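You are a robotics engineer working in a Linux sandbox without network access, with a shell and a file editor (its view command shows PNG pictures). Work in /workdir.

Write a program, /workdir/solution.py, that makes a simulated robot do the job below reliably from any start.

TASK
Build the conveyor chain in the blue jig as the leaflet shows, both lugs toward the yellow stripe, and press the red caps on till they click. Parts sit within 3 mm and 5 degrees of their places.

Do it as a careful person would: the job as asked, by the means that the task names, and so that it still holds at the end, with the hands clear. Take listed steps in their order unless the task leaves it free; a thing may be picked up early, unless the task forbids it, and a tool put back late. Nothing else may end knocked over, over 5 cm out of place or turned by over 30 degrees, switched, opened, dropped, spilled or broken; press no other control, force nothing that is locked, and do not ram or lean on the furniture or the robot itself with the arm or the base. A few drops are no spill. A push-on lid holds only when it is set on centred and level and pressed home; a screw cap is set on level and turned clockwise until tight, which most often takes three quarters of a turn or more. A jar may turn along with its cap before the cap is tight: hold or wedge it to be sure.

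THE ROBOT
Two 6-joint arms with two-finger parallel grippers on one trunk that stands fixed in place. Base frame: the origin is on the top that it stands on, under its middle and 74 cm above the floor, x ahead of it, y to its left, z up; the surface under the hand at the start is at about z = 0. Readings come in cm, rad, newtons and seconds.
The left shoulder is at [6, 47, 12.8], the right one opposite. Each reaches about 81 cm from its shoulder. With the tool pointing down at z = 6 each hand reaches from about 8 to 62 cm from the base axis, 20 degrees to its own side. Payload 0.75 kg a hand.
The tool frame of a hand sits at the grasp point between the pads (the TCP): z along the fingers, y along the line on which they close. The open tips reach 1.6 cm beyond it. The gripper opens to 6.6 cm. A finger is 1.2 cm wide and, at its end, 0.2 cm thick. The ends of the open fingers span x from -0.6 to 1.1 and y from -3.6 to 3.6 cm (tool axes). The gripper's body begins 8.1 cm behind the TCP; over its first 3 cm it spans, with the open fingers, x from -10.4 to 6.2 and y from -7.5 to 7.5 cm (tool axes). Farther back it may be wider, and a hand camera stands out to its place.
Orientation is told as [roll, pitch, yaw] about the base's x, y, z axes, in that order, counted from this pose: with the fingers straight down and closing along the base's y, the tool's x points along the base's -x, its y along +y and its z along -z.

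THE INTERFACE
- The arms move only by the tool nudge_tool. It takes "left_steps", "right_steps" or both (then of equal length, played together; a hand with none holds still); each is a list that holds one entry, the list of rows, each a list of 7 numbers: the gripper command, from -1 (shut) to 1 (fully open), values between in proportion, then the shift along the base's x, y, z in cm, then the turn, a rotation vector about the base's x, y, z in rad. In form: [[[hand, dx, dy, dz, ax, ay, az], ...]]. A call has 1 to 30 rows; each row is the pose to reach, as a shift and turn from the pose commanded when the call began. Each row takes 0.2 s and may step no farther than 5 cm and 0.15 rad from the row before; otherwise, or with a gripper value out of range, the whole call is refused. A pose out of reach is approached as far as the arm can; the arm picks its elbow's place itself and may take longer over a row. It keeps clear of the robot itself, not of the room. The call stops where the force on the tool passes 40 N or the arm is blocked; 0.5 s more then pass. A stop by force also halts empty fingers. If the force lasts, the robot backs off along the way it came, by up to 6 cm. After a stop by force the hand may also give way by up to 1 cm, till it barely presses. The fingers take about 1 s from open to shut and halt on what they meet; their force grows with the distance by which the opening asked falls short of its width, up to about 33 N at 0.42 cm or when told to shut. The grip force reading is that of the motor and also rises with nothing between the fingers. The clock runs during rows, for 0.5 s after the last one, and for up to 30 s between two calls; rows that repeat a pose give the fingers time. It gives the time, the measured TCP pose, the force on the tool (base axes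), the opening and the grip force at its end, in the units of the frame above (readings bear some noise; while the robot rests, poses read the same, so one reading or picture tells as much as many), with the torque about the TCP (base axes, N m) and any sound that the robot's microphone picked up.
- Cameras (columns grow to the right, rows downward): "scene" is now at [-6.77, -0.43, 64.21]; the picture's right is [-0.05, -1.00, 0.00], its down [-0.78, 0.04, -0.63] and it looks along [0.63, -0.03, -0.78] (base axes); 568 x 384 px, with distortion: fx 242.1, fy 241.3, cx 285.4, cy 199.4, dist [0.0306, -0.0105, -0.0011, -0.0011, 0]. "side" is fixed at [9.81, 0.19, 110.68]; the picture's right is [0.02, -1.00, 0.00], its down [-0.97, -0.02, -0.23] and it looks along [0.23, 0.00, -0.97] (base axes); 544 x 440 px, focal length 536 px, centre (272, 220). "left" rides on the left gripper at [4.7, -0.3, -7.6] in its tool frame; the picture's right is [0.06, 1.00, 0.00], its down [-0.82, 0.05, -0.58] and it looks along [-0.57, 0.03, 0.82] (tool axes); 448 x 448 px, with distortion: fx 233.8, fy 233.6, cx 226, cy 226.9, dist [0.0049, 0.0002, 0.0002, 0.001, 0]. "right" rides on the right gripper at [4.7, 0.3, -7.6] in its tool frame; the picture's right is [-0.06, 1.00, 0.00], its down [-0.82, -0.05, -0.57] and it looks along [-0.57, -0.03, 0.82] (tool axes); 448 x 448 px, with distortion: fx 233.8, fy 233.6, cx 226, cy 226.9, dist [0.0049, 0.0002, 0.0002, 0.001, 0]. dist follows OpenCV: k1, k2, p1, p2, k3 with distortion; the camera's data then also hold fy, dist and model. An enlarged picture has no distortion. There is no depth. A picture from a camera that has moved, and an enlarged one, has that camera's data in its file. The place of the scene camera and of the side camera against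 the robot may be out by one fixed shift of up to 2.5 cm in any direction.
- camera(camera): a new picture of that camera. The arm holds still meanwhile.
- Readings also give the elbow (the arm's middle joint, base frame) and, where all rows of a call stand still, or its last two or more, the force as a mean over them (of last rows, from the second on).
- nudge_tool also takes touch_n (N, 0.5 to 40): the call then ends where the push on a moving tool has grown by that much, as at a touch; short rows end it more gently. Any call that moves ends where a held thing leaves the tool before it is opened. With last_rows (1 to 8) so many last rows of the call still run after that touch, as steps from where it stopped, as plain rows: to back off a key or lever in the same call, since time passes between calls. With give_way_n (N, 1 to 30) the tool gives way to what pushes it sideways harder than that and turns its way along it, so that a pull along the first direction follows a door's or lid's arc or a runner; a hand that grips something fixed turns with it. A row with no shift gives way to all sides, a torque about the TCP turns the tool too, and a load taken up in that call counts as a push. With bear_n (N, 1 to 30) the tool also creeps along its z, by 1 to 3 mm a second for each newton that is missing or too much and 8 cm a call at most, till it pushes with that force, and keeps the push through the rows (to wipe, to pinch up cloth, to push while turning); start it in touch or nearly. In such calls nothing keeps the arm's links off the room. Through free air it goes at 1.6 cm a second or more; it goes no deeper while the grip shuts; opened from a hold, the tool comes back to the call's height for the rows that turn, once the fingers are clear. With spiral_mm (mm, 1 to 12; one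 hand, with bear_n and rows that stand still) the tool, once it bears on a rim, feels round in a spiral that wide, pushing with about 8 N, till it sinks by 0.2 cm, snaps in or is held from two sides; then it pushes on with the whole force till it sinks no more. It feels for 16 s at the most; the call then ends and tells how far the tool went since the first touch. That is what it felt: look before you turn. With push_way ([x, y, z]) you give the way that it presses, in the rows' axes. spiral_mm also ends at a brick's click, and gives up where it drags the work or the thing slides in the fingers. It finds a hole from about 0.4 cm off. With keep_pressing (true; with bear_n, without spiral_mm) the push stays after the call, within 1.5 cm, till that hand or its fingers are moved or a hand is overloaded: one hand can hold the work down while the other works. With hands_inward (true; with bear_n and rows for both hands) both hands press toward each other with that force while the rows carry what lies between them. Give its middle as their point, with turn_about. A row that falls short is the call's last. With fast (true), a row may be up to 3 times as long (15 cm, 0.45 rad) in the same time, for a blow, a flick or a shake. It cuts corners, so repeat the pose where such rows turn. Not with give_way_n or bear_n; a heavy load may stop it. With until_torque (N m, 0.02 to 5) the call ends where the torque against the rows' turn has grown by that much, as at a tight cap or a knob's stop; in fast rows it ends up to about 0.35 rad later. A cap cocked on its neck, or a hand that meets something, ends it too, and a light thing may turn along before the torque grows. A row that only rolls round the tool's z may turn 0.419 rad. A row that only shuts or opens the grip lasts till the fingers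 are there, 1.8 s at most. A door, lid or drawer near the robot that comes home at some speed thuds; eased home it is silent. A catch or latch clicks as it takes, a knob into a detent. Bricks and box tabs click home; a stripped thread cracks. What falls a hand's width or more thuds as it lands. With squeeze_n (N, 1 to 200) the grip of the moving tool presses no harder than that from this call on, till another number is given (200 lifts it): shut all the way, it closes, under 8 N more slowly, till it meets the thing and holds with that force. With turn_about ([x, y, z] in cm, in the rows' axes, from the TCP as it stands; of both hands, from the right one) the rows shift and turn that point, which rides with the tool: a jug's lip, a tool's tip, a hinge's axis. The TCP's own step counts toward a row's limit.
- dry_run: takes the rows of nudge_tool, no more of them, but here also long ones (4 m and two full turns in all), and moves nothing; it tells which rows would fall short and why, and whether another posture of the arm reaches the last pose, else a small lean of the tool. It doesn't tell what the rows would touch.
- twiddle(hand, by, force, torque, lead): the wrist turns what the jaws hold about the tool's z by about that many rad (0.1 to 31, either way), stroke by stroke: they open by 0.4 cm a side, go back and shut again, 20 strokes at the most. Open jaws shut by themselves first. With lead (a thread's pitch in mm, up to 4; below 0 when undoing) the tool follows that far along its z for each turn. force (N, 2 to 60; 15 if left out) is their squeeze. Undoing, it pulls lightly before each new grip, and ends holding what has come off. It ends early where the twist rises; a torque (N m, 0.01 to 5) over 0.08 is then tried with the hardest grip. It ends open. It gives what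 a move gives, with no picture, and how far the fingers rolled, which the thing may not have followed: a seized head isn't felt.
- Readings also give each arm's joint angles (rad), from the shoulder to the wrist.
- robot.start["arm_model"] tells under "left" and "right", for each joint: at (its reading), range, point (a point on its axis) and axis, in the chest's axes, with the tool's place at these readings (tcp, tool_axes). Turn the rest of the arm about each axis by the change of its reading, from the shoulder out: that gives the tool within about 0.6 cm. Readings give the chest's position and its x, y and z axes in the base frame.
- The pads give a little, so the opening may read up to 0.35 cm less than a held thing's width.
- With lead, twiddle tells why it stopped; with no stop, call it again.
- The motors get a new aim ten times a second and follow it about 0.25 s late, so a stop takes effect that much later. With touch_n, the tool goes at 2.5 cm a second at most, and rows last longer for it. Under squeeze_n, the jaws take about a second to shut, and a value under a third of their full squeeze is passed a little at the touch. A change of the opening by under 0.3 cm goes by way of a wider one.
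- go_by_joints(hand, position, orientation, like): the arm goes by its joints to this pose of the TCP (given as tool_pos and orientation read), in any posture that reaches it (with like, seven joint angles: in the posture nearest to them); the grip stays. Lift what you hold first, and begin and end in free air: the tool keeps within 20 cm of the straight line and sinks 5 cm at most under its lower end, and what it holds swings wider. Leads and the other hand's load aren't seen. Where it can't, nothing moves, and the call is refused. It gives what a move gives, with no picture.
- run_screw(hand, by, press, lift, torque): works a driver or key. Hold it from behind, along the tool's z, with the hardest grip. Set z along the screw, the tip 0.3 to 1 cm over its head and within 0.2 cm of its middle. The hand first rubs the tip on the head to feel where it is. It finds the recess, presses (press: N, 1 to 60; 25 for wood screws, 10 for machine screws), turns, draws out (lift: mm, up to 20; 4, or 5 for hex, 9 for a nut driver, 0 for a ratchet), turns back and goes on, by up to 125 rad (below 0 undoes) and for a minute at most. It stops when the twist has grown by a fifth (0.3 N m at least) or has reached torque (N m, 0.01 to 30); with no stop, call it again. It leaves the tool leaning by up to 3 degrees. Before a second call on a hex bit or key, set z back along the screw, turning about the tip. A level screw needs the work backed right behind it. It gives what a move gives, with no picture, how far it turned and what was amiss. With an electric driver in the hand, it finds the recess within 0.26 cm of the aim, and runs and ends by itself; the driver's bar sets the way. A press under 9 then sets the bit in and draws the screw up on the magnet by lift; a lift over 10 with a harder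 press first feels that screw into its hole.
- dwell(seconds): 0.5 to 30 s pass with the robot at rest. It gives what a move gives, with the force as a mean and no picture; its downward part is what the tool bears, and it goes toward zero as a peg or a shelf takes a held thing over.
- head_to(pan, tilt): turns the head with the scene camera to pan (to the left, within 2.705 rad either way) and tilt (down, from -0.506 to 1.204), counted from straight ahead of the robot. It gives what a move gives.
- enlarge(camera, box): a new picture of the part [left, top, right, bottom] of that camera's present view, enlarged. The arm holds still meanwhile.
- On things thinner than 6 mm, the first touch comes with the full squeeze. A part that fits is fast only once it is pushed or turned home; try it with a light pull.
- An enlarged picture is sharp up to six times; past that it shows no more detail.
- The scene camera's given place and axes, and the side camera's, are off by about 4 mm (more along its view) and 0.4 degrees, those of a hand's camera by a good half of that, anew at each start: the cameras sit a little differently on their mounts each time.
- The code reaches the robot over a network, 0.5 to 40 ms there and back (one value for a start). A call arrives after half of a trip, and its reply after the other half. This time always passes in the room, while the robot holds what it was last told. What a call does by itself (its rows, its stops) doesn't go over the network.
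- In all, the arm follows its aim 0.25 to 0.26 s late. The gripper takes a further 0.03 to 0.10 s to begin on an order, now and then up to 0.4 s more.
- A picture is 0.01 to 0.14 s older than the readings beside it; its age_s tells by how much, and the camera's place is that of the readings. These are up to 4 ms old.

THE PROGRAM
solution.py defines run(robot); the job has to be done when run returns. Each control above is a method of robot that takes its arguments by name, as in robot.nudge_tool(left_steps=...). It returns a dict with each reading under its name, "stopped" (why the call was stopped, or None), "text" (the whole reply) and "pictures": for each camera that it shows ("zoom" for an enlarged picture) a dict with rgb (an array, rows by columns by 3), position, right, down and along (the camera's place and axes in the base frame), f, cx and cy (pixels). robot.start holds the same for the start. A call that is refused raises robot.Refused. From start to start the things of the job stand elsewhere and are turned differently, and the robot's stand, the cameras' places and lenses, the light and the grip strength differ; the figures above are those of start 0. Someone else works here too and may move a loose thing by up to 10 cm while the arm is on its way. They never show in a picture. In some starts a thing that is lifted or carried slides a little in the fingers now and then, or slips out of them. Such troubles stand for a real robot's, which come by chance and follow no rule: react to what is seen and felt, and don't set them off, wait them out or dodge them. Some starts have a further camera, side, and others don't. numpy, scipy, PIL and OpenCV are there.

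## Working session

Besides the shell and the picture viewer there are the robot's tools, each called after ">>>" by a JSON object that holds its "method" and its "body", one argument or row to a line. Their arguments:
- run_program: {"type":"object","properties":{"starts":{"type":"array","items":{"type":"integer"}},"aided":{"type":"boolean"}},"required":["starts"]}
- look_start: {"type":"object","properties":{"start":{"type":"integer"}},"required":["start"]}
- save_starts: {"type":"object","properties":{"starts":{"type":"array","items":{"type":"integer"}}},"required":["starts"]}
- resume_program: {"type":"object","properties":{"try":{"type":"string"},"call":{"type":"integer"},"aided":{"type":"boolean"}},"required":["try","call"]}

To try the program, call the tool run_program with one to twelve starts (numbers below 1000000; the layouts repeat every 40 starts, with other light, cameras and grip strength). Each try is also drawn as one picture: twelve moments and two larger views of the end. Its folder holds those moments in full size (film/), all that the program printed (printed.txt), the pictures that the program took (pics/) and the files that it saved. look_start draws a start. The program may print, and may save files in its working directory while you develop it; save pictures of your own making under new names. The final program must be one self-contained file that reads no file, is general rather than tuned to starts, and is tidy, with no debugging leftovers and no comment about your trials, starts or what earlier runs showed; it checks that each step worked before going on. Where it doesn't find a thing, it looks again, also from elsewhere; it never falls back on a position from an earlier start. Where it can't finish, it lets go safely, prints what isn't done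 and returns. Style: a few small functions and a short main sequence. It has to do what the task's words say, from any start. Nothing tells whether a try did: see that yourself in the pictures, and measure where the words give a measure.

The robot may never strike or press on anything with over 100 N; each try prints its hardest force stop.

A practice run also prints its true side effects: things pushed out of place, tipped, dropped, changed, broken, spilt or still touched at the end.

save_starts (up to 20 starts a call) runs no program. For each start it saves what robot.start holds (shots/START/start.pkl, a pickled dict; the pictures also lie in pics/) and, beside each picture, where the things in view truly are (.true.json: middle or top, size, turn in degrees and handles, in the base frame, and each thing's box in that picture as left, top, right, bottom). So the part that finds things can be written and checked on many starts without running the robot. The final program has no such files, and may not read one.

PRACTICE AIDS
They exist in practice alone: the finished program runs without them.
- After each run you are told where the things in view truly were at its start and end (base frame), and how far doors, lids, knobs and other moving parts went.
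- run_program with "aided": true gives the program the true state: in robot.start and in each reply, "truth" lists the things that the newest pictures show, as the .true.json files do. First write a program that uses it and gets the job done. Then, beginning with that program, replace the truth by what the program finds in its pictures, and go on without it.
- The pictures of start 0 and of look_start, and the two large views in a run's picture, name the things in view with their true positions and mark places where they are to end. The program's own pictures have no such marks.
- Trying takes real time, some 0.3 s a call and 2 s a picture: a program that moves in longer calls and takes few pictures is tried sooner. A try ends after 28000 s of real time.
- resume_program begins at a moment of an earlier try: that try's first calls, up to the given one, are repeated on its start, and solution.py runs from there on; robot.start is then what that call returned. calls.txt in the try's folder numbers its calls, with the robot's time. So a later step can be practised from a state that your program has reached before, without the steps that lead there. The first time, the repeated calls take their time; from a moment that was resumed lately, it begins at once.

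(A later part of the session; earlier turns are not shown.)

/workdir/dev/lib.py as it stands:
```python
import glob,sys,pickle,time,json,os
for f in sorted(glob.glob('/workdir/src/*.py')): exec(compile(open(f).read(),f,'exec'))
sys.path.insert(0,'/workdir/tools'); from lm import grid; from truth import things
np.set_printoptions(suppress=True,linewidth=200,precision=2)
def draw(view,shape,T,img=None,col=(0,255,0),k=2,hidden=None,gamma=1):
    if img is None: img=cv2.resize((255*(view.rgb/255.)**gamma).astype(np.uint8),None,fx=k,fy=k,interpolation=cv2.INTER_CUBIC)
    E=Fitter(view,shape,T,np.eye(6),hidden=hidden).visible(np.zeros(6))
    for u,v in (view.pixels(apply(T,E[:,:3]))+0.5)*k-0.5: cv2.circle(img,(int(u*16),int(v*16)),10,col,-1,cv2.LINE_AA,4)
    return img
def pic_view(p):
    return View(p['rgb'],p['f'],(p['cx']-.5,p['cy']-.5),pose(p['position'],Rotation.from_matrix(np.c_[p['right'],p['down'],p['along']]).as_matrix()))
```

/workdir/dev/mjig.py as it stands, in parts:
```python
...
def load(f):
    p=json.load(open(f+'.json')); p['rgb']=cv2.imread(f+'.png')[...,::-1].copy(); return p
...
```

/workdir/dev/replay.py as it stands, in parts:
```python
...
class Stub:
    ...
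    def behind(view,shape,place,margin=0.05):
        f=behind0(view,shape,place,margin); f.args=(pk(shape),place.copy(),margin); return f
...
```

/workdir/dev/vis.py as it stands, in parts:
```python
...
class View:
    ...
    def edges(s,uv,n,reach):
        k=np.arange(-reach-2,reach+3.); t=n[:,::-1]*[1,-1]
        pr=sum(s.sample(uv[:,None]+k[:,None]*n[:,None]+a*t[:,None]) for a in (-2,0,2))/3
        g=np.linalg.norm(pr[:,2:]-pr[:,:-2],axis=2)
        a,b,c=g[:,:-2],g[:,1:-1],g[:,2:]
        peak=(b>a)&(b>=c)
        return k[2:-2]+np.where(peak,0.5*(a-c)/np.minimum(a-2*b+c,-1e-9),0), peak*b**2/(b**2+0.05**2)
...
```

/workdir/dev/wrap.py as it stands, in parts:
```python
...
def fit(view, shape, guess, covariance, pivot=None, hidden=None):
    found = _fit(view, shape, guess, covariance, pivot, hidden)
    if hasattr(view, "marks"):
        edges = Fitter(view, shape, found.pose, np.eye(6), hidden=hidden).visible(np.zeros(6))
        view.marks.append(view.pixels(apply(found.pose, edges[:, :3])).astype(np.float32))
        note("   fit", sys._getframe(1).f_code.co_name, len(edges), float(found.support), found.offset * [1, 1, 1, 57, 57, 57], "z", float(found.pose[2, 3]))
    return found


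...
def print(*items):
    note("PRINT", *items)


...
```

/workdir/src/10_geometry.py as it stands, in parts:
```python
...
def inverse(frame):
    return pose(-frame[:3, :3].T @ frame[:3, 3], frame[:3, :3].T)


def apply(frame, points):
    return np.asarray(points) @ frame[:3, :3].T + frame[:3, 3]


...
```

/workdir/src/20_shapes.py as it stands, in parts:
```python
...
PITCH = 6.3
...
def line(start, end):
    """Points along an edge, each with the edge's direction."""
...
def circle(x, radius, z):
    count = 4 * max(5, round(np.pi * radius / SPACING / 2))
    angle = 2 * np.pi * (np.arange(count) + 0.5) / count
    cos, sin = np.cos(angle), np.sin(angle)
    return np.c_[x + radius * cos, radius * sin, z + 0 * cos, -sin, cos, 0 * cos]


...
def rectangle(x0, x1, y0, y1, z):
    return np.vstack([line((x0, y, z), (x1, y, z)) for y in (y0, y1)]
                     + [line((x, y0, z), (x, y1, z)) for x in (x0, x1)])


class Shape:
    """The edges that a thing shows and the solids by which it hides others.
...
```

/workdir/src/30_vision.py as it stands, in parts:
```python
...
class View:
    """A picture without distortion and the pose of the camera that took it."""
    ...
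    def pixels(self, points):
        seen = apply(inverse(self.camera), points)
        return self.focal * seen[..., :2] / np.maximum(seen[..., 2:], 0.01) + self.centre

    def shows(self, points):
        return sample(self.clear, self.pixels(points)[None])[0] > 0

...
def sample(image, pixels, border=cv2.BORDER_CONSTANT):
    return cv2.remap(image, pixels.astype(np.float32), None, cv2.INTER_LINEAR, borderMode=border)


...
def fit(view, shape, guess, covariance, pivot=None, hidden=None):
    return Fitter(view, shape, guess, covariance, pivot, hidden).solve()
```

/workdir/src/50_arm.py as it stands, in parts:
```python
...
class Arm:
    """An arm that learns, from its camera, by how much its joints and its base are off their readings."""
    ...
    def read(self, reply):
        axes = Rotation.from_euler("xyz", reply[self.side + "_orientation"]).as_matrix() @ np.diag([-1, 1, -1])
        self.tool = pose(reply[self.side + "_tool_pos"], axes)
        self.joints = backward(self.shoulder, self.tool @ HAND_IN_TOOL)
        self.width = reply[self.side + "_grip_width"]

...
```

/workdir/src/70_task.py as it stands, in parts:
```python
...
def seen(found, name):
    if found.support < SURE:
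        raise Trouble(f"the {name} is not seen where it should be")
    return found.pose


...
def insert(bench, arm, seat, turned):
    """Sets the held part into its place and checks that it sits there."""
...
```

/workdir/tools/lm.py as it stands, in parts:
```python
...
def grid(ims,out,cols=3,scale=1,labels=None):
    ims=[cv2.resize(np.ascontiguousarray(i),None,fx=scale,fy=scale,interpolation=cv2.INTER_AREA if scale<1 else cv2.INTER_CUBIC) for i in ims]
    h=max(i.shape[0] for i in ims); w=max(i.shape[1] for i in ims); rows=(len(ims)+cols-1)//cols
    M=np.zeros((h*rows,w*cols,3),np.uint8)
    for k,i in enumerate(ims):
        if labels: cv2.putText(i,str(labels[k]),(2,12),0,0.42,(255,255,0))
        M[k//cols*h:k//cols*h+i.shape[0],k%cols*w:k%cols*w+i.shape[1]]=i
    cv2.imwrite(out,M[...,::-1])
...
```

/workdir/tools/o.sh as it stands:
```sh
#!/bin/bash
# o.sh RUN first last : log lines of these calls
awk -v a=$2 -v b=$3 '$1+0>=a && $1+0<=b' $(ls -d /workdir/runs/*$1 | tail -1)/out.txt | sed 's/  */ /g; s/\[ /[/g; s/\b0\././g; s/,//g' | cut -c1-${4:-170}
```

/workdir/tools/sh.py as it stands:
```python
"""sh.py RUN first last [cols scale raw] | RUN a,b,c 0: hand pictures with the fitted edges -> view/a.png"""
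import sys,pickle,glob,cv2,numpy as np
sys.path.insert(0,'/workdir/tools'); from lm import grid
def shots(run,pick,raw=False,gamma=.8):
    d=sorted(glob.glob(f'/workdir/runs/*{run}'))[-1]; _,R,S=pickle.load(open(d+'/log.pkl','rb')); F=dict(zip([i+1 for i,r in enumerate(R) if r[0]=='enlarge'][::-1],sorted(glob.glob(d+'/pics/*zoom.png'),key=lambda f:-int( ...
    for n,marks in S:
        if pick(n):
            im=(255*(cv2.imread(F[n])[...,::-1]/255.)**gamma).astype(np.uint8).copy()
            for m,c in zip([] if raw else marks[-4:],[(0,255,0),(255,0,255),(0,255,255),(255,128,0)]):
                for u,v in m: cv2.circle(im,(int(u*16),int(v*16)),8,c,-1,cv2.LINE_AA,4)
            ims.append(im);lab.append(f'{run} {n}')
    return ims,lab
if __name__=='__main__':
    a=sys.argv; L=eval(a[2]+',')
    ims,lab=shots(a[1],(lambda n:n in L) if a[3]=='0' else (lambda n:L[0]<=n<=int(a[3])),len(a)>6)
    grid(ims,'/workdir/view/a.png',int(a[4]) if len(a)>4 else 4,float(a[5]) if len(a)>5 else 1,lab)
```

```bash
cd /workdir && bash tools/o.sh 013_start7 529 533 260; bash tools/o.sh 013_start7 578 578 400|head -1;  bash tools/o.sh 013_start7 576 577 200; echo; bash tools/o.sh 013_start3 632 660 150 | grep -v "see_load"| head -24; echo;  bash tools/o.sh 013_start13 418 422 150; bash tools/o.sh 013_start14 66 74 150|grep -v see_load; grep -h "PART cap" runs/01[0123]*/out.txt | sed 's/.*cap [-0-9.]* *\[ *//; s/\].*//' | awk '{printf "(%d,%d) ",$1,$2}'
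```

```text
 529 fit find_parts 62 .87 [.14 -.25 -. -. . -2.69] z -.00
 529 fit find_parts 72 .87 [.03 -.34 . -. . -2.75] z .00
 529 fit find_parts 60 .87 [-.07 -.34 . -. -. -3.26] z 1.40
 529 fit find_parts 66 .82 [.41 -.3 -. -. . -1.01] z 1.40
 529 fit find_parts 0 .00 [. . . . . .] z .00
 529 fit find_parts 0 .00 [. . . . . .] z .00
 529 fit find_parts 0 .00 [. . . . . .] z 1.40
 529 fit find_parts 0 .00 [. . . . . .] z .00
 529 fit find_parts 0 .00 [. . . . . .] z .00
 529 fit find_parts 0 .00 [. . . . . .] z .00
 529 fit find_parts 0 .00 [. . . . . .] z 1.40
 529 fit find_parts 6 .00 [. . . . . .] z 1.40
 529 fit find_parts 0 .00 [. . . . . .] z .00
 529 fit find_parts 0 .00 [. . . . . .] z .00
 529 fit find_parts 0 .00 [. . . . . .] z .00
 529 fit find_parts 0 .00 [. . . . . .] z .00
 529 fit find_parts 0 .00 [. . . . . .] z 1.40
 529 fit find_parts 0 .00 [. . . . . .] z 1.40
 529 fit find_parts 0 .00 [. . . . . .] z .00
 529 fit find_parts 0 .00 [. . . . . .] z .00
 529 fit find_parts 0 .00 [. . . . . .] z .00
 529 fit find_parts 0 .00 [. . . . . .] z .00
 529 fit find_parts 0 .00 [. . . . . .] z 1.40
 529 fit find_parts 0 .00 [. . . . . .] z .00
 529 fit find_parts 0 .00 [. . . . . .] z 1.40
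 529 fit find_parts 0 .00 [-.02 -1.37 . -. . -4.19] z .00
 529 fit find_parts 0 .00 [. . . . . .] z .00
 529 fit find_parts 0 .00 [. . . . . .] z .00
 529 fit find_parts 0 .00 [. . . . . .] z .00
 529 fit find_parts 0 .00 [. . . . . .] z 1.40
 529 fit find_parts 196 .38 [-.21 .51 . . -. . ] z .00
 529 fit find_parts 0 .00 [. . . . . .] z .00
 529 fit find_parts 0 .00 [. . . . . .] z .00
 529 fit find_parts 0 .00 [. . . . . .] z 1.40
 529 fit find_parts 6 .00 [. . . . . .] z 1.40
 529 fit find_parts 0 .00 [. . . . . .] z .00
 529 fit find_parts 0 .00 [. . . . . .] z .00
 529 fit find_parts 0 .00 [. . . . . .] z .00
 529 fit find_parts 0 .00 [. . . . . .] z 1.40
 529 fit find_parts 0 .00 [. . . . . .] z .00
 529 fit find_parts 0 .00 [. . . . . .] z .00
 529 fit find_parts 0 .00 [. . . . . .] z .00
 529 fit find_parts 0 .00 [. . . . . .] z 1.40
 529 fit find_parts 0 .00 [. . . . . .] z .00
 529 fit find_parts 0 .00 [. . . . . .] z .00
 529 fit find_parts 40 .92 [. .4 . . . .9] z .00
 529 fit find_parts 40 .92 [. .4 . . . .9] z .00
 529 fit find_parts 37 .91 [.06 .33 . . -. 1.61] z 1.40
 529 fit find_parts 145 .34 [.28 .37 -. -. . 13.31] z -.00
 529 fit find_parts 174 .29 [.38 .39 -. -. . 13.21] z -.00
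 529 fit find_parts 226 .28 [-.18 .14 . -. . 12.97] z 1.40
 529 fit find_parts 0 .00 [. . . . . .] z .00
 529 fit find_parts 0 .00 [. . . . . .] z .00
 529 fit find_parts 0 .00 [. . . . . .] z 1.40
 529 fit find_parts 89 .57 [. -.14 . -. -. 2.01] z 1.40
 529 fit find_parts 74 .06 [.22 -.18 . . . -3.34] z .00
 529 fit find_parts 79 .05 [.25 .27 -. -. . 1.29] z -.00
 529 fit find_parts 0 .00 [. . . . . .] z .00
 529 fit find_parts 0 .00 [. . . . . .] z 1.40
 529 fit find_parts 116 .13 [.08 .14 -. -. . 2.63] z -.00
 529 fit find_parts 125 .07 [.1 .23 -. . -. -2.91] z -.00
 529 fit find_parts 227 .11 [.09 .34 -. -. . 4.46] z 1.40
 529 fit find_parts 248 .07 [.69 .09 -. -. -. -2.72] z -.00
 529 fit find_parts 202 .09 [-.59 -.51 -. . -. 5.29] z -.00
 529 fit find_parts 188 .28 [.09 .92 -. -. . 12.95] z -.00
 529 fit find_parts 226 .28 [-.18 .14 . -. . 12.97] z 1.40
 529 fit find_parts 174 .29 [.38 .39 -. -. . 13.21] z -.00
 529 fit find_parts 226 .28 [-.18 .14 . -. . 12.97] z 1.40
 529 fit find_parts 0 .00 [. . . . . .] z .00
 529 fit find_parts 79 .05 [.25 .27 -. -. . 1.29] z -.00
 529 fit find_parts 0 .00 [. . . . . .] z 1.40
 529 fit find_parts 0 .00 [. . . . . .] z .00
 529 fit find_parts 0 .00 [. . . . . .] z .00
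 529 fit find_parts 0 .00 [. . . . . .] z .00
 529 fit find_parts 0 .00 [. . . . . .] z 1.40
 529 fit find_parts 311 .20 [-.11 -.01 -. -. -. -7.42] z -.00
 529 fit find_parts 301 .19 [-.01 -.05 -. . -. -8.72] z -.00
 529 fit find_parts 0 .00 [. . . . . .] z .00
 529 fit find_parts 0 .00 [. . . . . .] z .00
 529 fit find_parts 0 .00 [. . . . . .] z 1.40
 529 fit find_parts 188 .13 [.17 -.61 -. . -. 7.91] z -.00
 529 fit find_parts 193 .09 [.24 -.68 -. . -. -.55] z -.00
 529 fit find_parts 248 .12 [.21 -.83 -. . -. 5.07] z -.00
 529 fit find_parts 235 .08 [-.21 -.68 -. . . .14] z -.00
 529 fit find_parts 310 .16 [.47 -.38 . -. . -1.46] z .00
 529 fit find_parts 311 .16 [.25 . . . . -.51] z .00
 529 fit find_parts 69 .74 [-.05 .04 -. -. -. -. ] z -.00
 529 fit find_parts 198 .34 [.04 .18 -. . -. . ] z -.00
 529 PART bush link 2 [27.57 -59.88 . ] right 10.69 [35. 70. 180.] 10.97
 530 r move 992.80 [31.26 -57.58 10.84] [.66 2.61 .84 1.72 -1.63 2.07] w 6.23 F [-12.5 25.9 23.0]
 532 r settle 995.30 [31.42 -57.52 10.49] [.82 2.67 2.59 1.47 -2.21 2.59] w 6.29 F [-3.1 -.3 -2.1] stops so far: 1 the hardest at 41 N
 532 PRINT Looking again as the right arm fell short (stopped in row 3 (right hand): the force on the tool passed its limit at 41 N (the readings are from after the stop); the commanded pose is now the measured one).
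 532 TROUBLE the right arm fell short (stopped in row 3 (right hand): the force on the tool passed its limit at 41 N (the readings are from after the stop); the commanded pose is now the measured one)
 533 r move 998.70 [24.81 -40.34 23.17] [-.19 -.34 .17 .16 -.58 .06] w 6.59 F [1.1 -1.0 -2.7] stops so far: 1 the hardest at 41 N
 578 r move 1077.70 [-4.29 -9.44 11.4 ] [6.62 -6.62 1.4 13.47 5.85 -70.68] w 6.59 F [2.6 -5.7 -1.2] stops so far: 1 the hardest at 41 N

 632 r settle 922.80 [31.75 .9 2.56] [.56 -.2 .33 .05 -.43 -.25] w 3.00 F [7.2 -1.4 10.6]
 633 r settle 924.40 [31.88 .88 2.45] [.68 -.22 .22 .11 -.44 -.65] w 3.00 F [8.0 -1.4 11.5]
 634 fit pick 69 .65 [.15 . .02 -.06 -.28 . ] z .05
 635 r settle 925.90 [32.23 1.27 2.17] [.89 .21 1.32 1.49 -1.03 -.43] w 2.96 F [11.7 4.2 21.1]
 636 r settle 927.50 [32.21 1.24 2.15] [.87 .18 1.3 1.56 -.76 -.61] w 2.92 F [12.0 -.2 26.5]
 636 PRINT Looking again as something is in the way of the right hand.
 636 TROUBLE something is in the way of the right hand
 637 r move 929.60 [28.7 1.94 7.62] [-3.5 .7 -2.38 -2.3 2.38 2.33] w 3.02 F [.9 1.2 -3.4] heard: pop
 638 r move 935.60 [21.44 -39.1 21.8 ] [-3.56 .9 -1.2 2.79 -3.35 2.09] w 3.02 F [.7 .7 -.5] heard: snap
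 649 PART cap 1.50 [31.49 1.05 . ] left .94 [10. . .] inf
 650 l move 943.60 [31.15 1.02 9.67] [-.28 -.01 -.33 .53 . -.26] w 3.00 F [-5.4 9.4 -2.7]
 651 l settle 945.10 [31.29 1.09 6.95] [-.14 .06 -.34 .35 -.16 .29] w 3.00 F [-.6 1.2 1.1]
 652 fit learn 69 .76 [-.08 .06 .04 -.15 1.29 -.02] z .04
 653 l move 946.70 [31.31 1.22 2.89] [-.05 .13 .06 .23 -.12 -.16] w 3.00 F [-.1 -.3 2.3]
 654 l settle 948.30 [31.34 1.18 2.4 ] [-.02 .09 .08 -.05 .04 -.1 ] w 3.00 F [.9 -.3 2.5]
 655 fit pick 68 .69 [.02 -.02 -.05 -.16 -.45 . ] z -.02
 656 l settle 949.90 [31.24 1.23 .75] [-.09 .12 -.13 .19 .04 -.11] w 3.00 F [.3 .8 3.2]
 657 l settle 951.40 [31.32 1.2 .68] [-.01 .1 -.2 .44 .41 .04] w 3.00 F [-4.0 6.8 .7]
 658 l move 952.70 [31.42 1.05 .28] [.09 -.05 . -.11 -.16 -.03] w 3.00 F [5.7 -7.8 -1.3]
 658 PICK cap [-.07 .07 .02 .14 .12 -.05]
 659 l grip 953.60 [31.4 1.05 .31] w 1.60 F [1.1 -1.8 .2]
 660 l move 956.00 [31.58 .87 10.12] [.19 -.18 .12 -.14 -.36 -.24] w 1.60 F [.2 -.7 -3.7]

 418 l move 661.60 [36.93 4. 9.55] [-.1 .16 -.45 .6 .62 -.34] w 2.73 F [-7.4 9.5 -2.9]
 419 l settle 663.10 [36.97 3.9 6.87] [-.05 .06 -.41 .38 .44 -.24] w 2.73 F [1.8 -1.7 1.6]
 420 fit see_load 268 .77 [-. -.02 -.02 .22 .81 -.08] z 7.56
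 420 fit see_load 269 .78 [-.01 -.03 -.03 -.1 .86 -.03] z 7.56
 420 HELD [-. -.02 .69 .16 .91 .08]
 420 fit learn 1117 .70 [-.06 .13 .04 .45 -.03 -.15] z .04
 420 ALIGN [.01 .03 -2.53 -.74 -.24 .17]
 421 l settle 665.10 [37.66 4.07 5.3 ] [.67 .14 .96 -.58 -.61 .54] w 2.73 F [2.5 .7 11.3]
 422 l settle 666.60 [37.52 4.11 5.13] [.53 .18 .79 -.68 -.61 .68] w 2.73 F [.1 3.2 11.4]
 422 PRINT Looking again as something is in the way of the left hand.
 422 TROUBLE something is in the way of the left hand
 66 l settle 101.30 [36.74 6.99 2.96] [.18 -.13 -.07 .02 .17 .11] w .69 F [.4 .0 1.7]
 67 l settle 102.80 [36.51 6.97 3.11] [-.04 -.15 .08 .02 . -.23] w .69 F [.4 .3 .9]
 68 l settle 104.30 [36.48 7.12 3.1 ] [-.07 . .07 .02 .06 .17] w .69 F [.5 -.6 .5]
 69 HELD [-.1 -3.14 -.74 .25 .36 -89.57]
 69 fit align 258 .73 [.03 -.01 .06 -.28 -.04 .08] z .06
 69 ALIGN [.1 .03 -.04 .22 -.29 .04]
 70 l settle 106.00 [36.46 7.1 3.1 ] [-.11 -.05 .04 -.1 -.16 -.05] w .69 F [.3 1.5 .4]
 71 l settle 107.50 [36.56 7.3 2.85] [-.02 .15 -.22 .07 .24 .24] w .69 F [.8 -.4 1.1]
 72 l settle 109.00 [36.61 7.15 3.32] [.03 . .26 .01 .01 .07] w .69 F [1.1 1.0 1.1]
 73 l settle 110.50 [36.66 7.05 3.66] [.08 -.1 .6 -.22 -.11 -.16] w .69 F [-1.4 .6 11.2]
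 74 l settle 112.10 [36.66 7.05 3.65] [.09 -.1 .59 -.22 -.16 -.44] w .69 F [-2.1 2.5 12.0]
 74 PRINT Looking again as something is in the way of the left hand.
 74 TROUBLE something is in the way of the left hand
(45,5) (46,-20) (37,-28) (19,-28) (24,20) (-2,3) (31,1) (-2,3) (-2,3) (-2,3) (31,1) (27,-7) (34,-32) (30,24) (37,-14) (7,-28) (24,-33) (20,29) (25,28) (31,23) (49,11) (11,-24) (31,10) (28,3) (27,-1) (21,-4) (29,-8) (17,1) (28,-12) (19,-20) (47,-25) (30,23) (29,11) (41,10) (17,1) (29,-8) (16,3) (30,-3) (19,-9) (39,-35) (24,7) (27,3) (25,-5) (11,-24) (15,-6) (21,-7) (35,-21) (42,-22) (46,21) (46,3) (50,-5) (28,-22) (32,10) (31,0) (47,-26) (33,-35) (13,5) (16,-10) (29,-19) (23,-38) (30,14) (41,11) (31,-16) (51,-19) (13,12) (0,8) (13,7) (14,-23) (8,17) (20,7) (18,1) (31,1) (31,1) (15,13) (14,-1) (17,-31) (47,-37) 
```

```bash
cd /workdir && sed -i 's/    if hasattr(view, "marks"):/    if hasattr(view, "marks") and sys._getframe(1).f_code.co_name not in ("find_parts", "tumbled"):/' dev/wrap.py; sed -i 's#/out.txt | sed#/out.txt | grep -v find_parts | sed#' tools/o.sh; bash tools/o.sh 013_start3 620 631 150 | grep -v "inspect\|SEATED"; python - <<'E'
import sys; sys.path.insert(0,'/workdir/tools')
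from sh import *
a,l=shots('013_start3',lambda n:n in(634,655,676,677))
import glob
f=sorted(glob.glob('/workdir/runs/013_start3/film/*'));print(f[-3:])
im=cv2.imread('/workdir/start0/pics/000_scene.png')[...,::-1]
grid(a,'/workdir/view/a.png',3,.9,l)
E
```

```text
 620 PART cap 1.50 [31.48 1.04 . ] right .73 [. . 285.] inf
 621 r move 901.70 [26.33 .54 9.99] [-.01 -.11 -.01 -.07 .09 .03] w 3.02 F [.1 .9 -3.8]
 623 r move 909.80 [26.04 -22.04 12.7 ] [.07 .07 .7 -.19 -.29 -.2 ] w 3.02 F [2.9 4.9 .6]
 624 r move 912.10 [31.4 1.15 9.98] [-.07 .11 -.02 -.97 .17 -.28] w 3.02 F [-4.9 -11.1 -1.5]
 625 r settle 913.60 [31.54 .96 7.17] [.06 -.08 -.03 -1.01 .3 -.15] w 3.02 F [1.1 2.7 1.3]
 626 fit learn 69 .79 [-.29 .06 .03 -.03 -.66 .01] z .03
 627 r move 915.20 [31.64 1.04 3.33] [.45 -.06 .6 .26 -.78 -.09] w 2.99 F [4.0 1.1 7.3]
 628 r settle 916.70 [31.97 .86 2.74] [.78 -.23 .51 .51 -.95 -.46] w 2.96 F [1.4 1.0 4.9]
 629 r settle 918.30 [32.01 .77 2.32] [.82 -.33 .08 .03 -.02 -.48] w 2.95 F [1.0 -5.6 7.2]
 630 r settle 919.80 [31.9 .84 2.39] [.71 -.26 .16 .03 -.25 -.36] w 3.02 F [6.2 1.3 8.7]
 631 r settle 921.30 [31.91 .83 2.41] [.72 -.26 .18 .19 -.58 -.35] w 2.98 F [7.2 -.9 9.1]
['/workdir/runs/013_start3/film/09_734s.png', '/workdir/runs/013_start3/film/10_859s.png', '/workdir/runs/013_start3/film/11_981s.png']
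```

View /workdir/view/a.png

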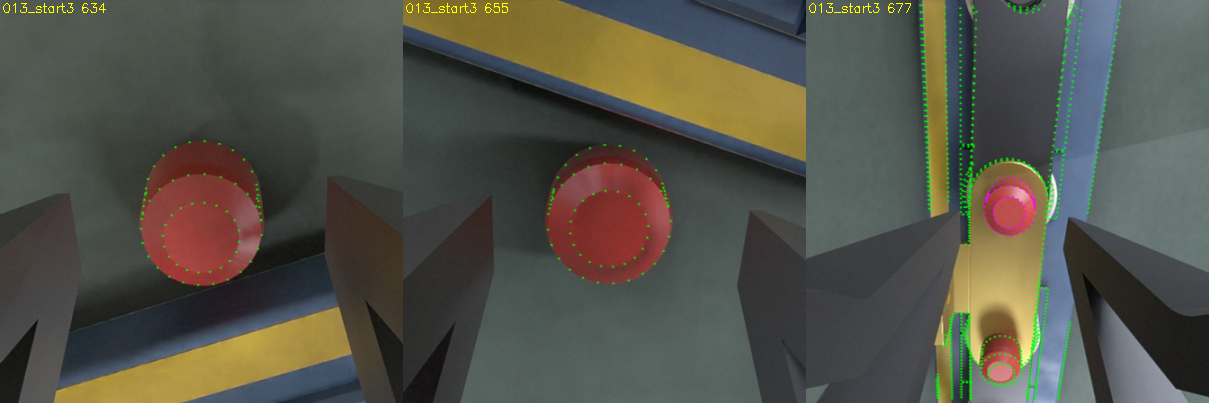

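```bash
cd /workdir && python - <<'E'
exec(open('dev/lib.py').read())
import types
st=pickle.load(open('shots/0/start.pkl','rb')); arm=Arm(types.SimpleNamespace(start=st),'left')
p=st['pictures']['left']; v=View(p['rgb'],p['f'],(p['cx']-.5,p['cy']-.5),arm.mount)
g=(255*(p['rgb']/255.)**.55).astype(np.uint8)
ims=[g]
for y in (3.3,-3.3):
    X,Z=np.meshgrid(np.linspace(-7,4.2,448),np.linspace(10.2,-1,448))
    im=sample(g,v.pixels(np.dstack([X,X*0+y,Z]))).copy()
    for x in range(-7,5):
        for z in range(0,11): cv2.circle(im,(int((x+7)*40),int((10.2-z)*40)),3 if x==0 else 2,(255,0,0) if x==0 else (0,255,0),-1)
    ims.append(im)
grid(ims,'view/a.png',3,1,['raw','y+','y-'])
E
```

```text
(no output)
```

View /workdir/view/a.png

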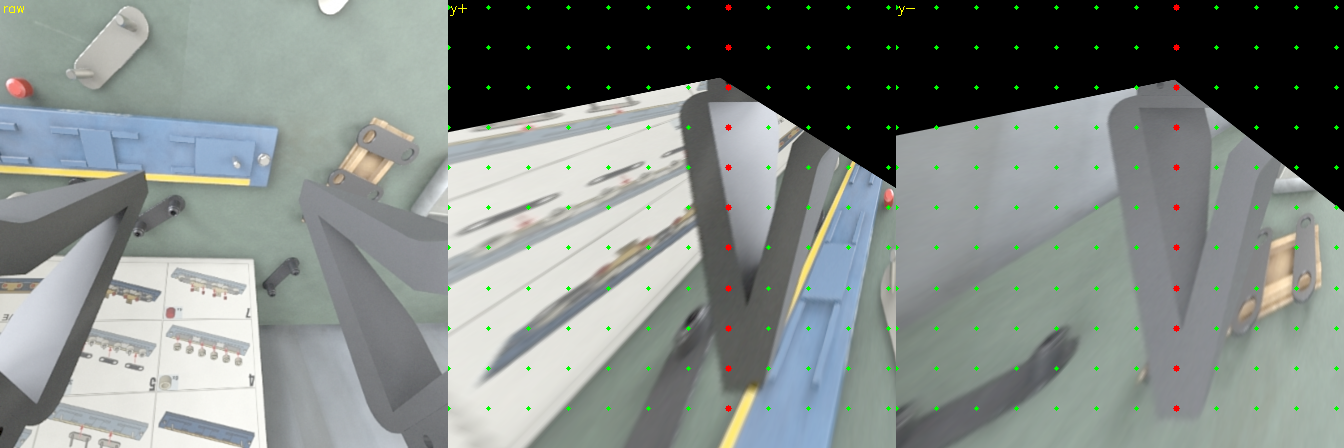

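```bash
cd /workdir
cat > dev/fx.py <<'E'
exec(open('/workdir/dev/lib.py').read())
import collections
from multiprocessing import Pool
cv2.setNumThreads(1)
def load(pattern='013*',keep=lambda r:True):
    out=[]
    for f in sorted(glob.glob(f'/workdir/runs/{pattern}/fits.pkl')):
        out+=[r for r in pickle.load(open(f,'rb')) if r['who'][0]!='find_parts' and not(r['run']=='013_start7' and r['call']>193) and keep(r)]
    return out
def unpack(r):
    v=View(cv2.imread(r['file'])[...,::-1].copy(),r['focal'],r['centre'],r['camera'].copy())
    v.clear=np.unpackbits(r['clear'])[:v.clear.size].reshape(v.clear.shape)
    mk=lambda s:Shape([s[0].astype(float)],s[1],s[2])
    h=r['hidden'] and behind(v,mk(r['hidden'][0]),*r['hidden'][1:])
    return v,mk(r['shape']),h
isjig=lambda r:len(r['shape'][0])>1500
def table(R,O,S):
    G=collections.defaultdict(list)
    for r,o,s in zip(R,O,S): G[r['who'][0],r.get('kind','-')].append(np.r_[o*[1,1,1,57,57,57],s])
    for k in sorted(G):
        a=np.array(G[k]); print(f'{k[0]:8s}{k[1]:12s}{len(a):4d} rms',np.sqrt((a[:,:6]**2).mean(0)),'maxrot %.1f'%np.linalg.norm(a[:,3:6],axis=1).max(),'sup %.2f min %.2f'%(a[:,6].mean(),a[:,6].min()))
if __name__=='__main__':
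    R=load(keep=isjig); table(R,[r['offset'] for r in R],[r['support'] for r in R])
E
python - <<'E'
import pickle
f='/workdir/runs/013_start7/fits.pkl'
pickle.dump([r for r in pickle.load(open(f,'rb')) if r['who'][0]!='find_parts'],open(f+'2','wb'))
import os; os.rename(f+'2',f)
E
python dev/fx.py
```

```text
align   bush link     45 rms [0.03 0.03 0.05 0.73 0.14 0.07] maxrot 1.6 sup 0.72 min 0.59
align   cap           40 rms [0.02 0.02 0.03 0.1  0.14 0.08] maxrot 0.5 sup 0.71 min 0.62
align   inner plate   34 rms [0.04 0.03 0.03 0.2  0.22 0.12] maxrot 0.9 sup 0.72 min 0.62
align   lug plate     20 rms [0.05 0.03 0.05 0.19 0.15 0.11] maxrot 0.4 sup 0.72 min 0.66
align   pin link      34 rms [0.06 0.06 0.1  0.57 0.24 0.1 ] maxrot 1.4 sup 0.68 min 0.56
align   roller        71 rms [0.04 0.04 0.04 0.19 0.21 0.09] maxrot 0.7 sup 0.70 min 0.57
inspect bush link     38 rms [0.05 0.04 0.09 0.65 0.27 0.12] maxrot 1.7 sup 0.69 min 0.54
inspect cap           40 rms [0.03 0.03 0.04 0.15 0.18 0.09] maxrot 0.5 sup 0.70 min 0.63
inspect inner plate   30 rms [0.03 0.03 0.02 0.1  0.12 0.12] maxrot 0.4 sup 0.71 min 0.63
inspect lug plate     20 rms [0.03 0.02 0.04 0.21 0.32 0.09] maxrot 0.7 sup 0.71 min 0.68
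inspect pin link      24 rms [0.07 0.03 0.07 0.44 0.24 0.07] maxrot 1.1 sup 0.75 min 0.59
inspect roller        64 rms [0.03 0.02 0.04 0.19 0.18 0.11] maxrot 0.5 sup 0.70 min 0.59
learn   -             72 rms [0.43 0.35 0.12 1.11 1.18 1.3 ] maxrot 7.4 sup 0.82 min 0.77
learn   bush link     45 rms [0.19 0.05 0.11 0.37 1.52 0.1 ] maxrot 3.0 sup 0.75 min 0.63
learn   cap           40 rms [0.07 0.1  0.08 0.32 0.71 0.14] maxrot 2.0 sup 0.71 min 0.64
learn   inner plate   31 rms [0.15 0.14 0.05 0.54 0.59 0.12] maxrot 1.6 sup 0.74 min 0.68
learn   lug plate     20 rms [0.07 0.12 0.12 0.57 0.63 0.11] maxrot 2.0 sup 0.72 min 0.67
learn   pin link      31 rms [0.22 0.08 0.14 0.31 1.4  0.12] maxrot 3.3 sup 0.74 min 0.61
learn   roller        69 rms [0.12 0.13 0.12 0.49 0.55 0.17] maxrot 1.5 sup 0.72 min 0.60
```

```bash
cd /workdir && cat > dev/t8.py <<'E'
exec(open('/workdir/dev/fx.py').read().split("if __name__")[0])
R=load(keep=lambda r:isjig(r) and r['who'][0]=='learn' and r.get('kind') in('pin link','bush link'))
R.sort(key=lambda r:-abs(r['offset'][4]))
ims=[];lab=[];seen=set()
for r in R:
    if r['run'] in seen or len(seen)>2: continue
    seen.add(r['run']); v,s,h=unpack(r)
    for T in r['pose'],r['guess']:
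        ims.append(draw(v,s,T,k=2,hidden=h,gamma=.6)[100:480,200:896]); lab.append(f"{r['run']} {r['call']} {r['offset'][4]*57:.1f}")
grid(ims,'view/a.png',2,1,lab)
print(' '.join(f"{r['run'][9:]}{r['side'][0]}:{(inverse(r['guess'])@r['camera'])[1,3]:+.0f}:{r['offset'][4]*57:+.1f}" for r in R))
E
python dev/t8.py
```

```text
17l:+4:+3.3 12r:+4:+3.0 3l:+5:+2.9 11r:+5:+2.9 16r:+5:+2.8 17l:+4:-2.8 11r:+5:+2.7 13r:+4:+2.7 11r:+4:+2.6 15r:+4:+2.6 14r:+5:+2.6 11l:+4:+2.5 11r:+4:+2.4 18r:+4:+2.4 11r:+4:+2.3 11r:+4:+2.3 11r:+4:+2.3 0l:+5:+1.9 3l:-5:-1.8 11r:-4:-1.8 13l:-4:-1.7 12l:+1:+1.6 11r:-4:-1.4 17l:+4:+1.4 12l:+5:+1.3 0l:+3:+1.3 16l:-5:-1.3 7l:-5:-1.2 13l:+3:+1.2 9l:+3:+1.2 7r:-5:-1.2 9r:-4:-1.1 15l:-3:+1.0 11r:+5:-1.0 18l:-4:-1.0 3r:-4:-0.9 9l:-5:-0.9 0r:+3:+0.9 14l:+5:+0.9 11r:+5:-0.9 3r:-4:-0.8 16l:+3:+0.7 15l:-5:-0.7 12l:+5:+0.6 11l:-4:-0.6 15l:+5:+0.6 9l:+5:+0.5 9l:+5:+0.5 18l:+5:-0.5 0l:+3:+0.5 15r:+5:+0.4 17r:-3:-0.4 18r:+3:+0.4 3l:+5:+0.4 17l:+5:-0.4 14l:-5:-0.3 17l:-3:+0.3 3r:-4:-0.3 16l:+5:+0.3 7l:+1:+0.3 0r:-1:-0.2 17l:-4:-0.2 13l:-3:-0.2 11l:-4:-0.2 16l:+3:+0.2 18l:+5:+0.2 12l:-4:-0.2 15l:+5:+0.2 14r:+3:+0.2 14l:+1:+0.1 14r:+4:+0.1 13l:-4:-0.1 3l:+5:+0.1 3l:+5:-0.1 11l:-1:-0.1 14l:+3:+0.1
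```

View /workdir/view/a.png

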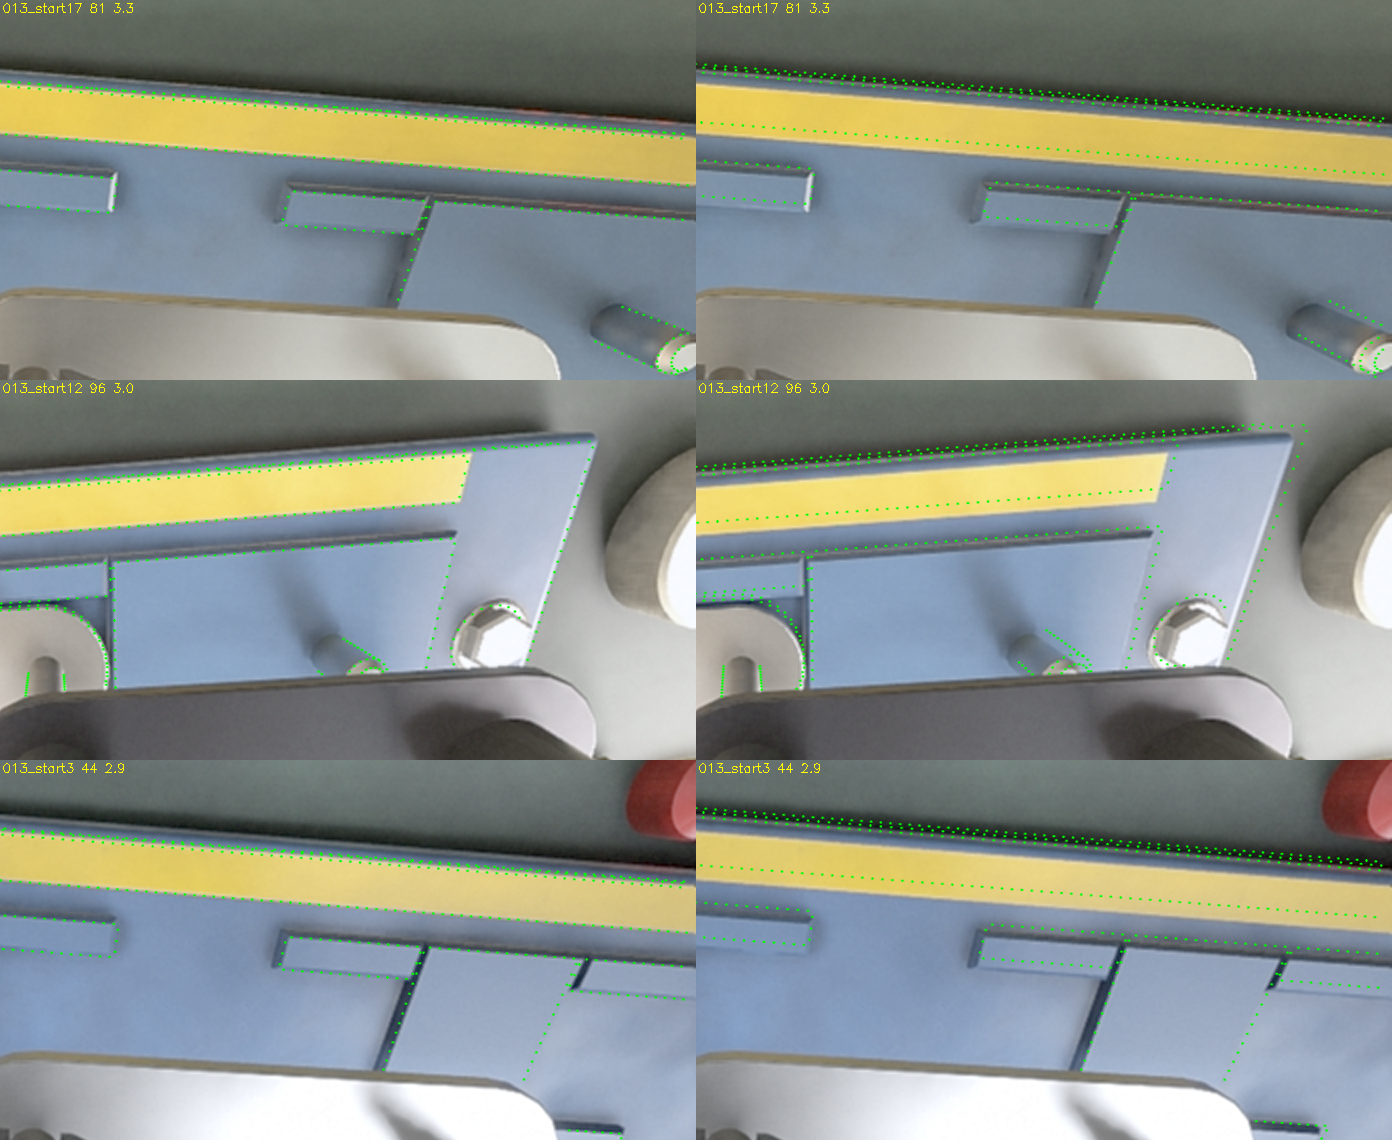

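```bash
cd /workdir && cat > dev/t9.py <<'E'
exec(open('/workdir/dev/fx.py').read().split("if __name__")[0])
R=load(keep=lambda r:isjig(r) and (r.get('kind') is None or r['who'][0]=='inspect' and r.get('kind') in('pin link',)))
def section(axis,lo,hi,span,mirror):
    U,Z=np.meshgrid(np.arange(lo,hi,0.01),np.arange(2.2,1.0,-0.01)); acc=np.zeros(U.shape);n=0
    for r in R:
        v,s,h=V[id(r)]; eye=(inverse(r['pose'])@v.camera)[:3,3]
        for sx,sy in mirror:
            for t in span:
                P=np.dstack([U*0+t,U,Z] if axis==1 else [U,U*0+t,Z])*(sx,sy,1); W=apply(r['pose'],P)
                c=W[[0,0,-1,-1],[0,-1,0,-1]]
                if not v.shows(c).all() or (h and h(c).any()): continue
                acc+=np.minimum(sample(v.g,v.pixels(W)),0.15); n+=1
    im=cv2.applyColorMap(np.clip(acc/n/0.14*255,0,255).astype(np.uint8),cv2.COLORMAP_INFERNO)[...,::-1]; im=cv2.resize(im,None,fx=2,fy=2).copy()
    for u in np.arange(np.ceil(lo*10),hi*10):
        for z in (1.5,1.9): cv2.circle(im,(int((u/10-lo)*200),int((2.2-z)*200)),1 if u%5 else 2,(0,255,0),-1)
        if u%5==0: cv2.putText(im,f'{u/10}',(int((u/10-lo)*200)-12,232),0,.4,(0,255,0))
    return im
V={}
for r in R:
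    v,s,h=V[id(r)]=unpack(r); t=np.log(v.rgb.astype(np.float32)+50)
    v.g=np.sqrt((cv2.Sobel(t,-1,1,0)**2+cv2.Sobel(t,-1,0,1)**2).sum(2))/8
A=[(1,1),(-1,1),(1,-1),(-1,-1)]
rows=[[section(1,1.2,2.5,(2.3,3,3.8,8.7,9.5,10.3),A),section(1,1.8,4.1,(12,13.5,17),A[:2]),section(1,3.1,4.1,(3,8,12,17),A[2:]),section(0,17.6,18.4,(-1.5,1.5),A[:2]),section(0,17.6,18.4,(3.15,),A[:2])],
[section(0,1.2,2.2,(0,1),A),section(0,1.2,2.2,(1.85,),A),section(0,4.1,5.1,(1.85,),A),section(0,7.6,8.6,(1.85,),A),section(0,10.5,11.4,(0,1),A),section(0,20,21,(2,3),A)]]
rows=[np.hstack([np.pad(i,((0,6),(0,6),(0,0))) for i in r]) for r in rows]; w=max(r.shape[1] for r in rows)
cv2.imwrite('view/a.png',np.vstack([np.pad(r,((0,0),(0,w-r.shape[1]),(0,0))) for r in rows])[...,::-1])
E
time python dev/t9.py
```

```text
real	0m5.733s
user	0m5.158s
sys	0m0.343s
```

View /workdir/view/a.png

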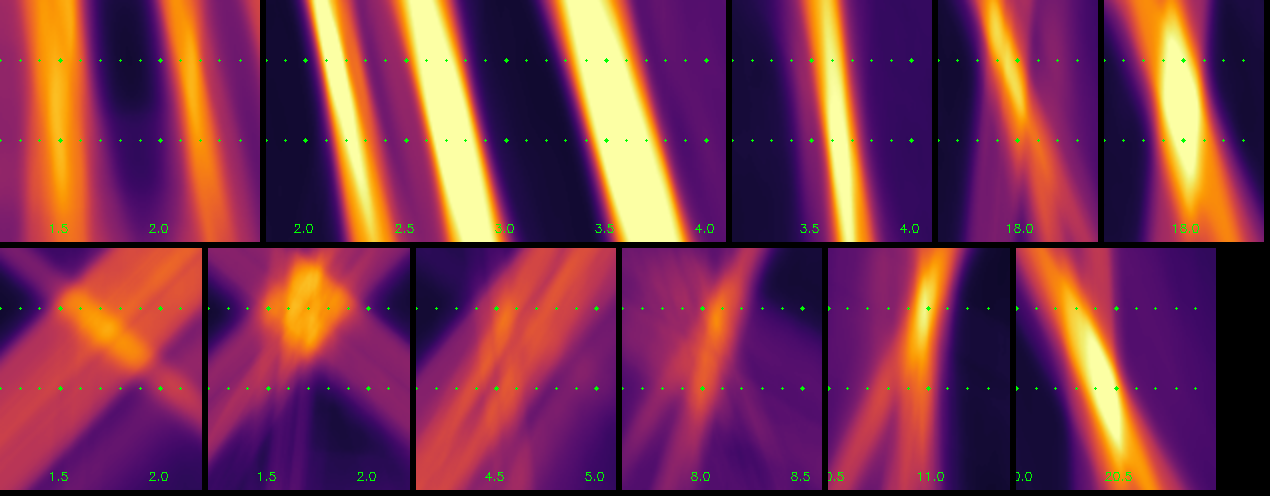

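```bash
cd /workdir && cat > dev/t10.py <<'E'
import os; os.environ['OMP_NUM_THREADS']=os.environ['OPENBLAS_NUM_THREADS']='1'
exec(open('/workdir/dev/fx.py').read().split("if __name__")[0])
R=load(keep=lambda r:isjig(r) and r['who'][0]=='learn' and r.get('kind') in('pin link','bush link','roller') and not(r['run']=='013_start11' and 140<r['call']<300))
N0=min(len(r['shape'][0]) for r in R)
def jig_edges(bottom=0,ys=3.63,yo=3.63,zo=1.48,ri=1.52,ro=2.15,s0=2.75,s1=3.55,zs=1.5,foot=0,ch=0,high=1.9):
    low=1.5
    e=[line((-20.45,-yo,zo),(20.45,-yo,zo))]+[line((x,-yo,zo),(x,yo,zo)) for x in(-20.45,20.45)]
    if ys: e+=[line((-20.45,ys,zo),(20.45,ys,zo))]
    if bottom: e+=[rectangle(-20.45,20.45,-bottom,bottom,.25)]
    e+=[rectangle(-18.04,18.04,s0,s1,zs),rectangle(-1.63,1.63,-ro,ro,high)]
    for end in(-1,1):
        x=end*2.5*PITCH
        e+=[rectangle(end*10.97,end*17.95,-ro,ro,high),circle(x,.28,4.2),circle(x,.4,4.0),circle(end*19.3,.75,low+.12)]
        if foot: e+=[circle(x,.4,high)]
        for side,(a,b) in product((-1,1),((1.7,4.55),(8.05,10.9))): e.append(rectangle(end*a,end*b,side*ri,side*ro,high))
    return np.vstack(e)
def one(a):
    i,kw=a; r=R[i]; v,s,h=unpack(r); s.edges=np.vstack([jig_edges(**kw),s.edges[N0:]])
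    f=fit(v,s,r['guess'],r['cov'],r['pivot'],h); return f.offset,f.support
side=np.array([(inverse(r['guess'])@r['camera'])[1,3] for r in R]); link=np.array([r['kind']!='roller' for r in R])
with Pool(2) as p:
  for kw in eval(sys.argv[1]):
    O,S=map(np.array,zip(*p.map(one,[(i,kw) for i in range(len(R))])))
    print(kw)
    for name,m in (('+',link&(side>2)),('-',link&(side<-2)),('r',~link)):
        o=O[m]*[1,1,1,57,57,57]; print(f'   {name}{m.sum()} mean x %.2f z %.2f ry %.2f  sd %.2f %.2f %.2f sup %.2f'%(*o.mean(0)[[0,2,4]],*o.std(0)[[0,2,4]],S[m].mean()),end='')
    print(flush=True)
E
time python dev/t10.py "[dict(bottom=3.63),dict(),dict(ys=0),dict(ys=3.75,yo=3.72,zo=1.35),dict(ys=0,yo=3.7,zo=1.4,ri=1.56,ro=2.12),dict(ys=0,yo=3.7,zo=1.4,ri=1.48,ro=2.2,high=1.85),dict(ys=3.72,yo=3.72,zo=1.4,bottom=3.75)]"
```

```text
{'bottom': 3.63}
   +39 mean x -0.18 z -0.11 ry 1.18  sd 0.14 0.12 1.12 sup 0.73   -24 mean x 0.06 z 0.07 ry -0.72  sd 0.11 0.07 0.67 sup 0.77   r69 mean x -0.01 z 0.03 ry -0.02  sd 0.12 0.11 0.55 sup 0.72
{}
   +39 mean x -0.15 z -0.07 ry 0.52  sd 0.13 0.11 0.51 sup 0.74   -24 mean x 0.03 z 0.10 ry -0.22  sd 0.10 0.08 0.43 sup 0.76   r69 mean x -0.01 z 0.03 ry -0.02  sd 0.12 0.11 0.53 sup 0.72
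{'ys': 0}
   +39 mean x -0.13 z -0.01 ry 0.28  sd 0.13 0.07 0.40 sup 0.80   -24 mean x 0.03 z 0.10 ry -0.23  sd 0.10 0.08 0.40 sup 0.75   r69 mean x -0.00 z 0.06 ry -0.15  sd 0.12 0.11 0.51 sup 0.72
{'ys': 3.75, 'yo': 3.72, 'zo': 1.35}
   +39 mean x -0.10 z 0.02 ry -0.10  sd 0.12 0.08 0.45 sup 0.78   -24 mean x 0.13 z -0.06 ry -0.94  sd 0.10 0.09 0.50 sup 0.75   r69 mean x 0.01 z -0.03 ry -0.25  sd 0.12 0.12 0.50 sup 0.68
{'ys': 0, 'yo': 3.7, 'zo': 1.4, 'ri': 1.56, 'ro': 2.12}
   +39 mean x -0.13 z -0.02 ry 0.47  sd 0.13 0.07 0.47 sup 0.78   -24 mean x 0.10 z 0.02 ry -0.29  sd 0.10 0.07 0.54 sup 0.73   r69 mean x 0.02 z 0.02 ry -0.38  sd 0.12 0.11 0.49 sup 0.71
{'ys': 0, 'yo': 3.7, 'zo': 1.4, 'ri': 1.48, 'ro': 2.2, 'high': 1.85}
   +39 mean x -0.11 z 0.06 ry -0.23  sd 0.12 0.11 0.66 sup 0.73   -24 mean x 0.11 z -0.01 ry -0.59  sd 0.10 0.10 0.31 sup 0.79   r69 mean x 0.02 z 0.00 ry -0.38  sd 0.12 0.11 0.52 sup 0.69
{'ys': 3.72, 'yo': 3.72, 'zo': 1.4, 'bottom': 3.75}
   +39 mean x -0.11 z 0.01 ry -0.04  sd 0.13 0.08 0.56 sup 0.77   -24 mean x 0.17 z -0.10 ry -1.85  sd 0.11 0.11 0.87 sup 0.74   r69 mean x 0.02 z -0.04 ry -0.37  sd 0.12 0.13 0.58 sup 0.68
real	1m36.312s
user	2m49.068s
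sys	0m6.631s
```

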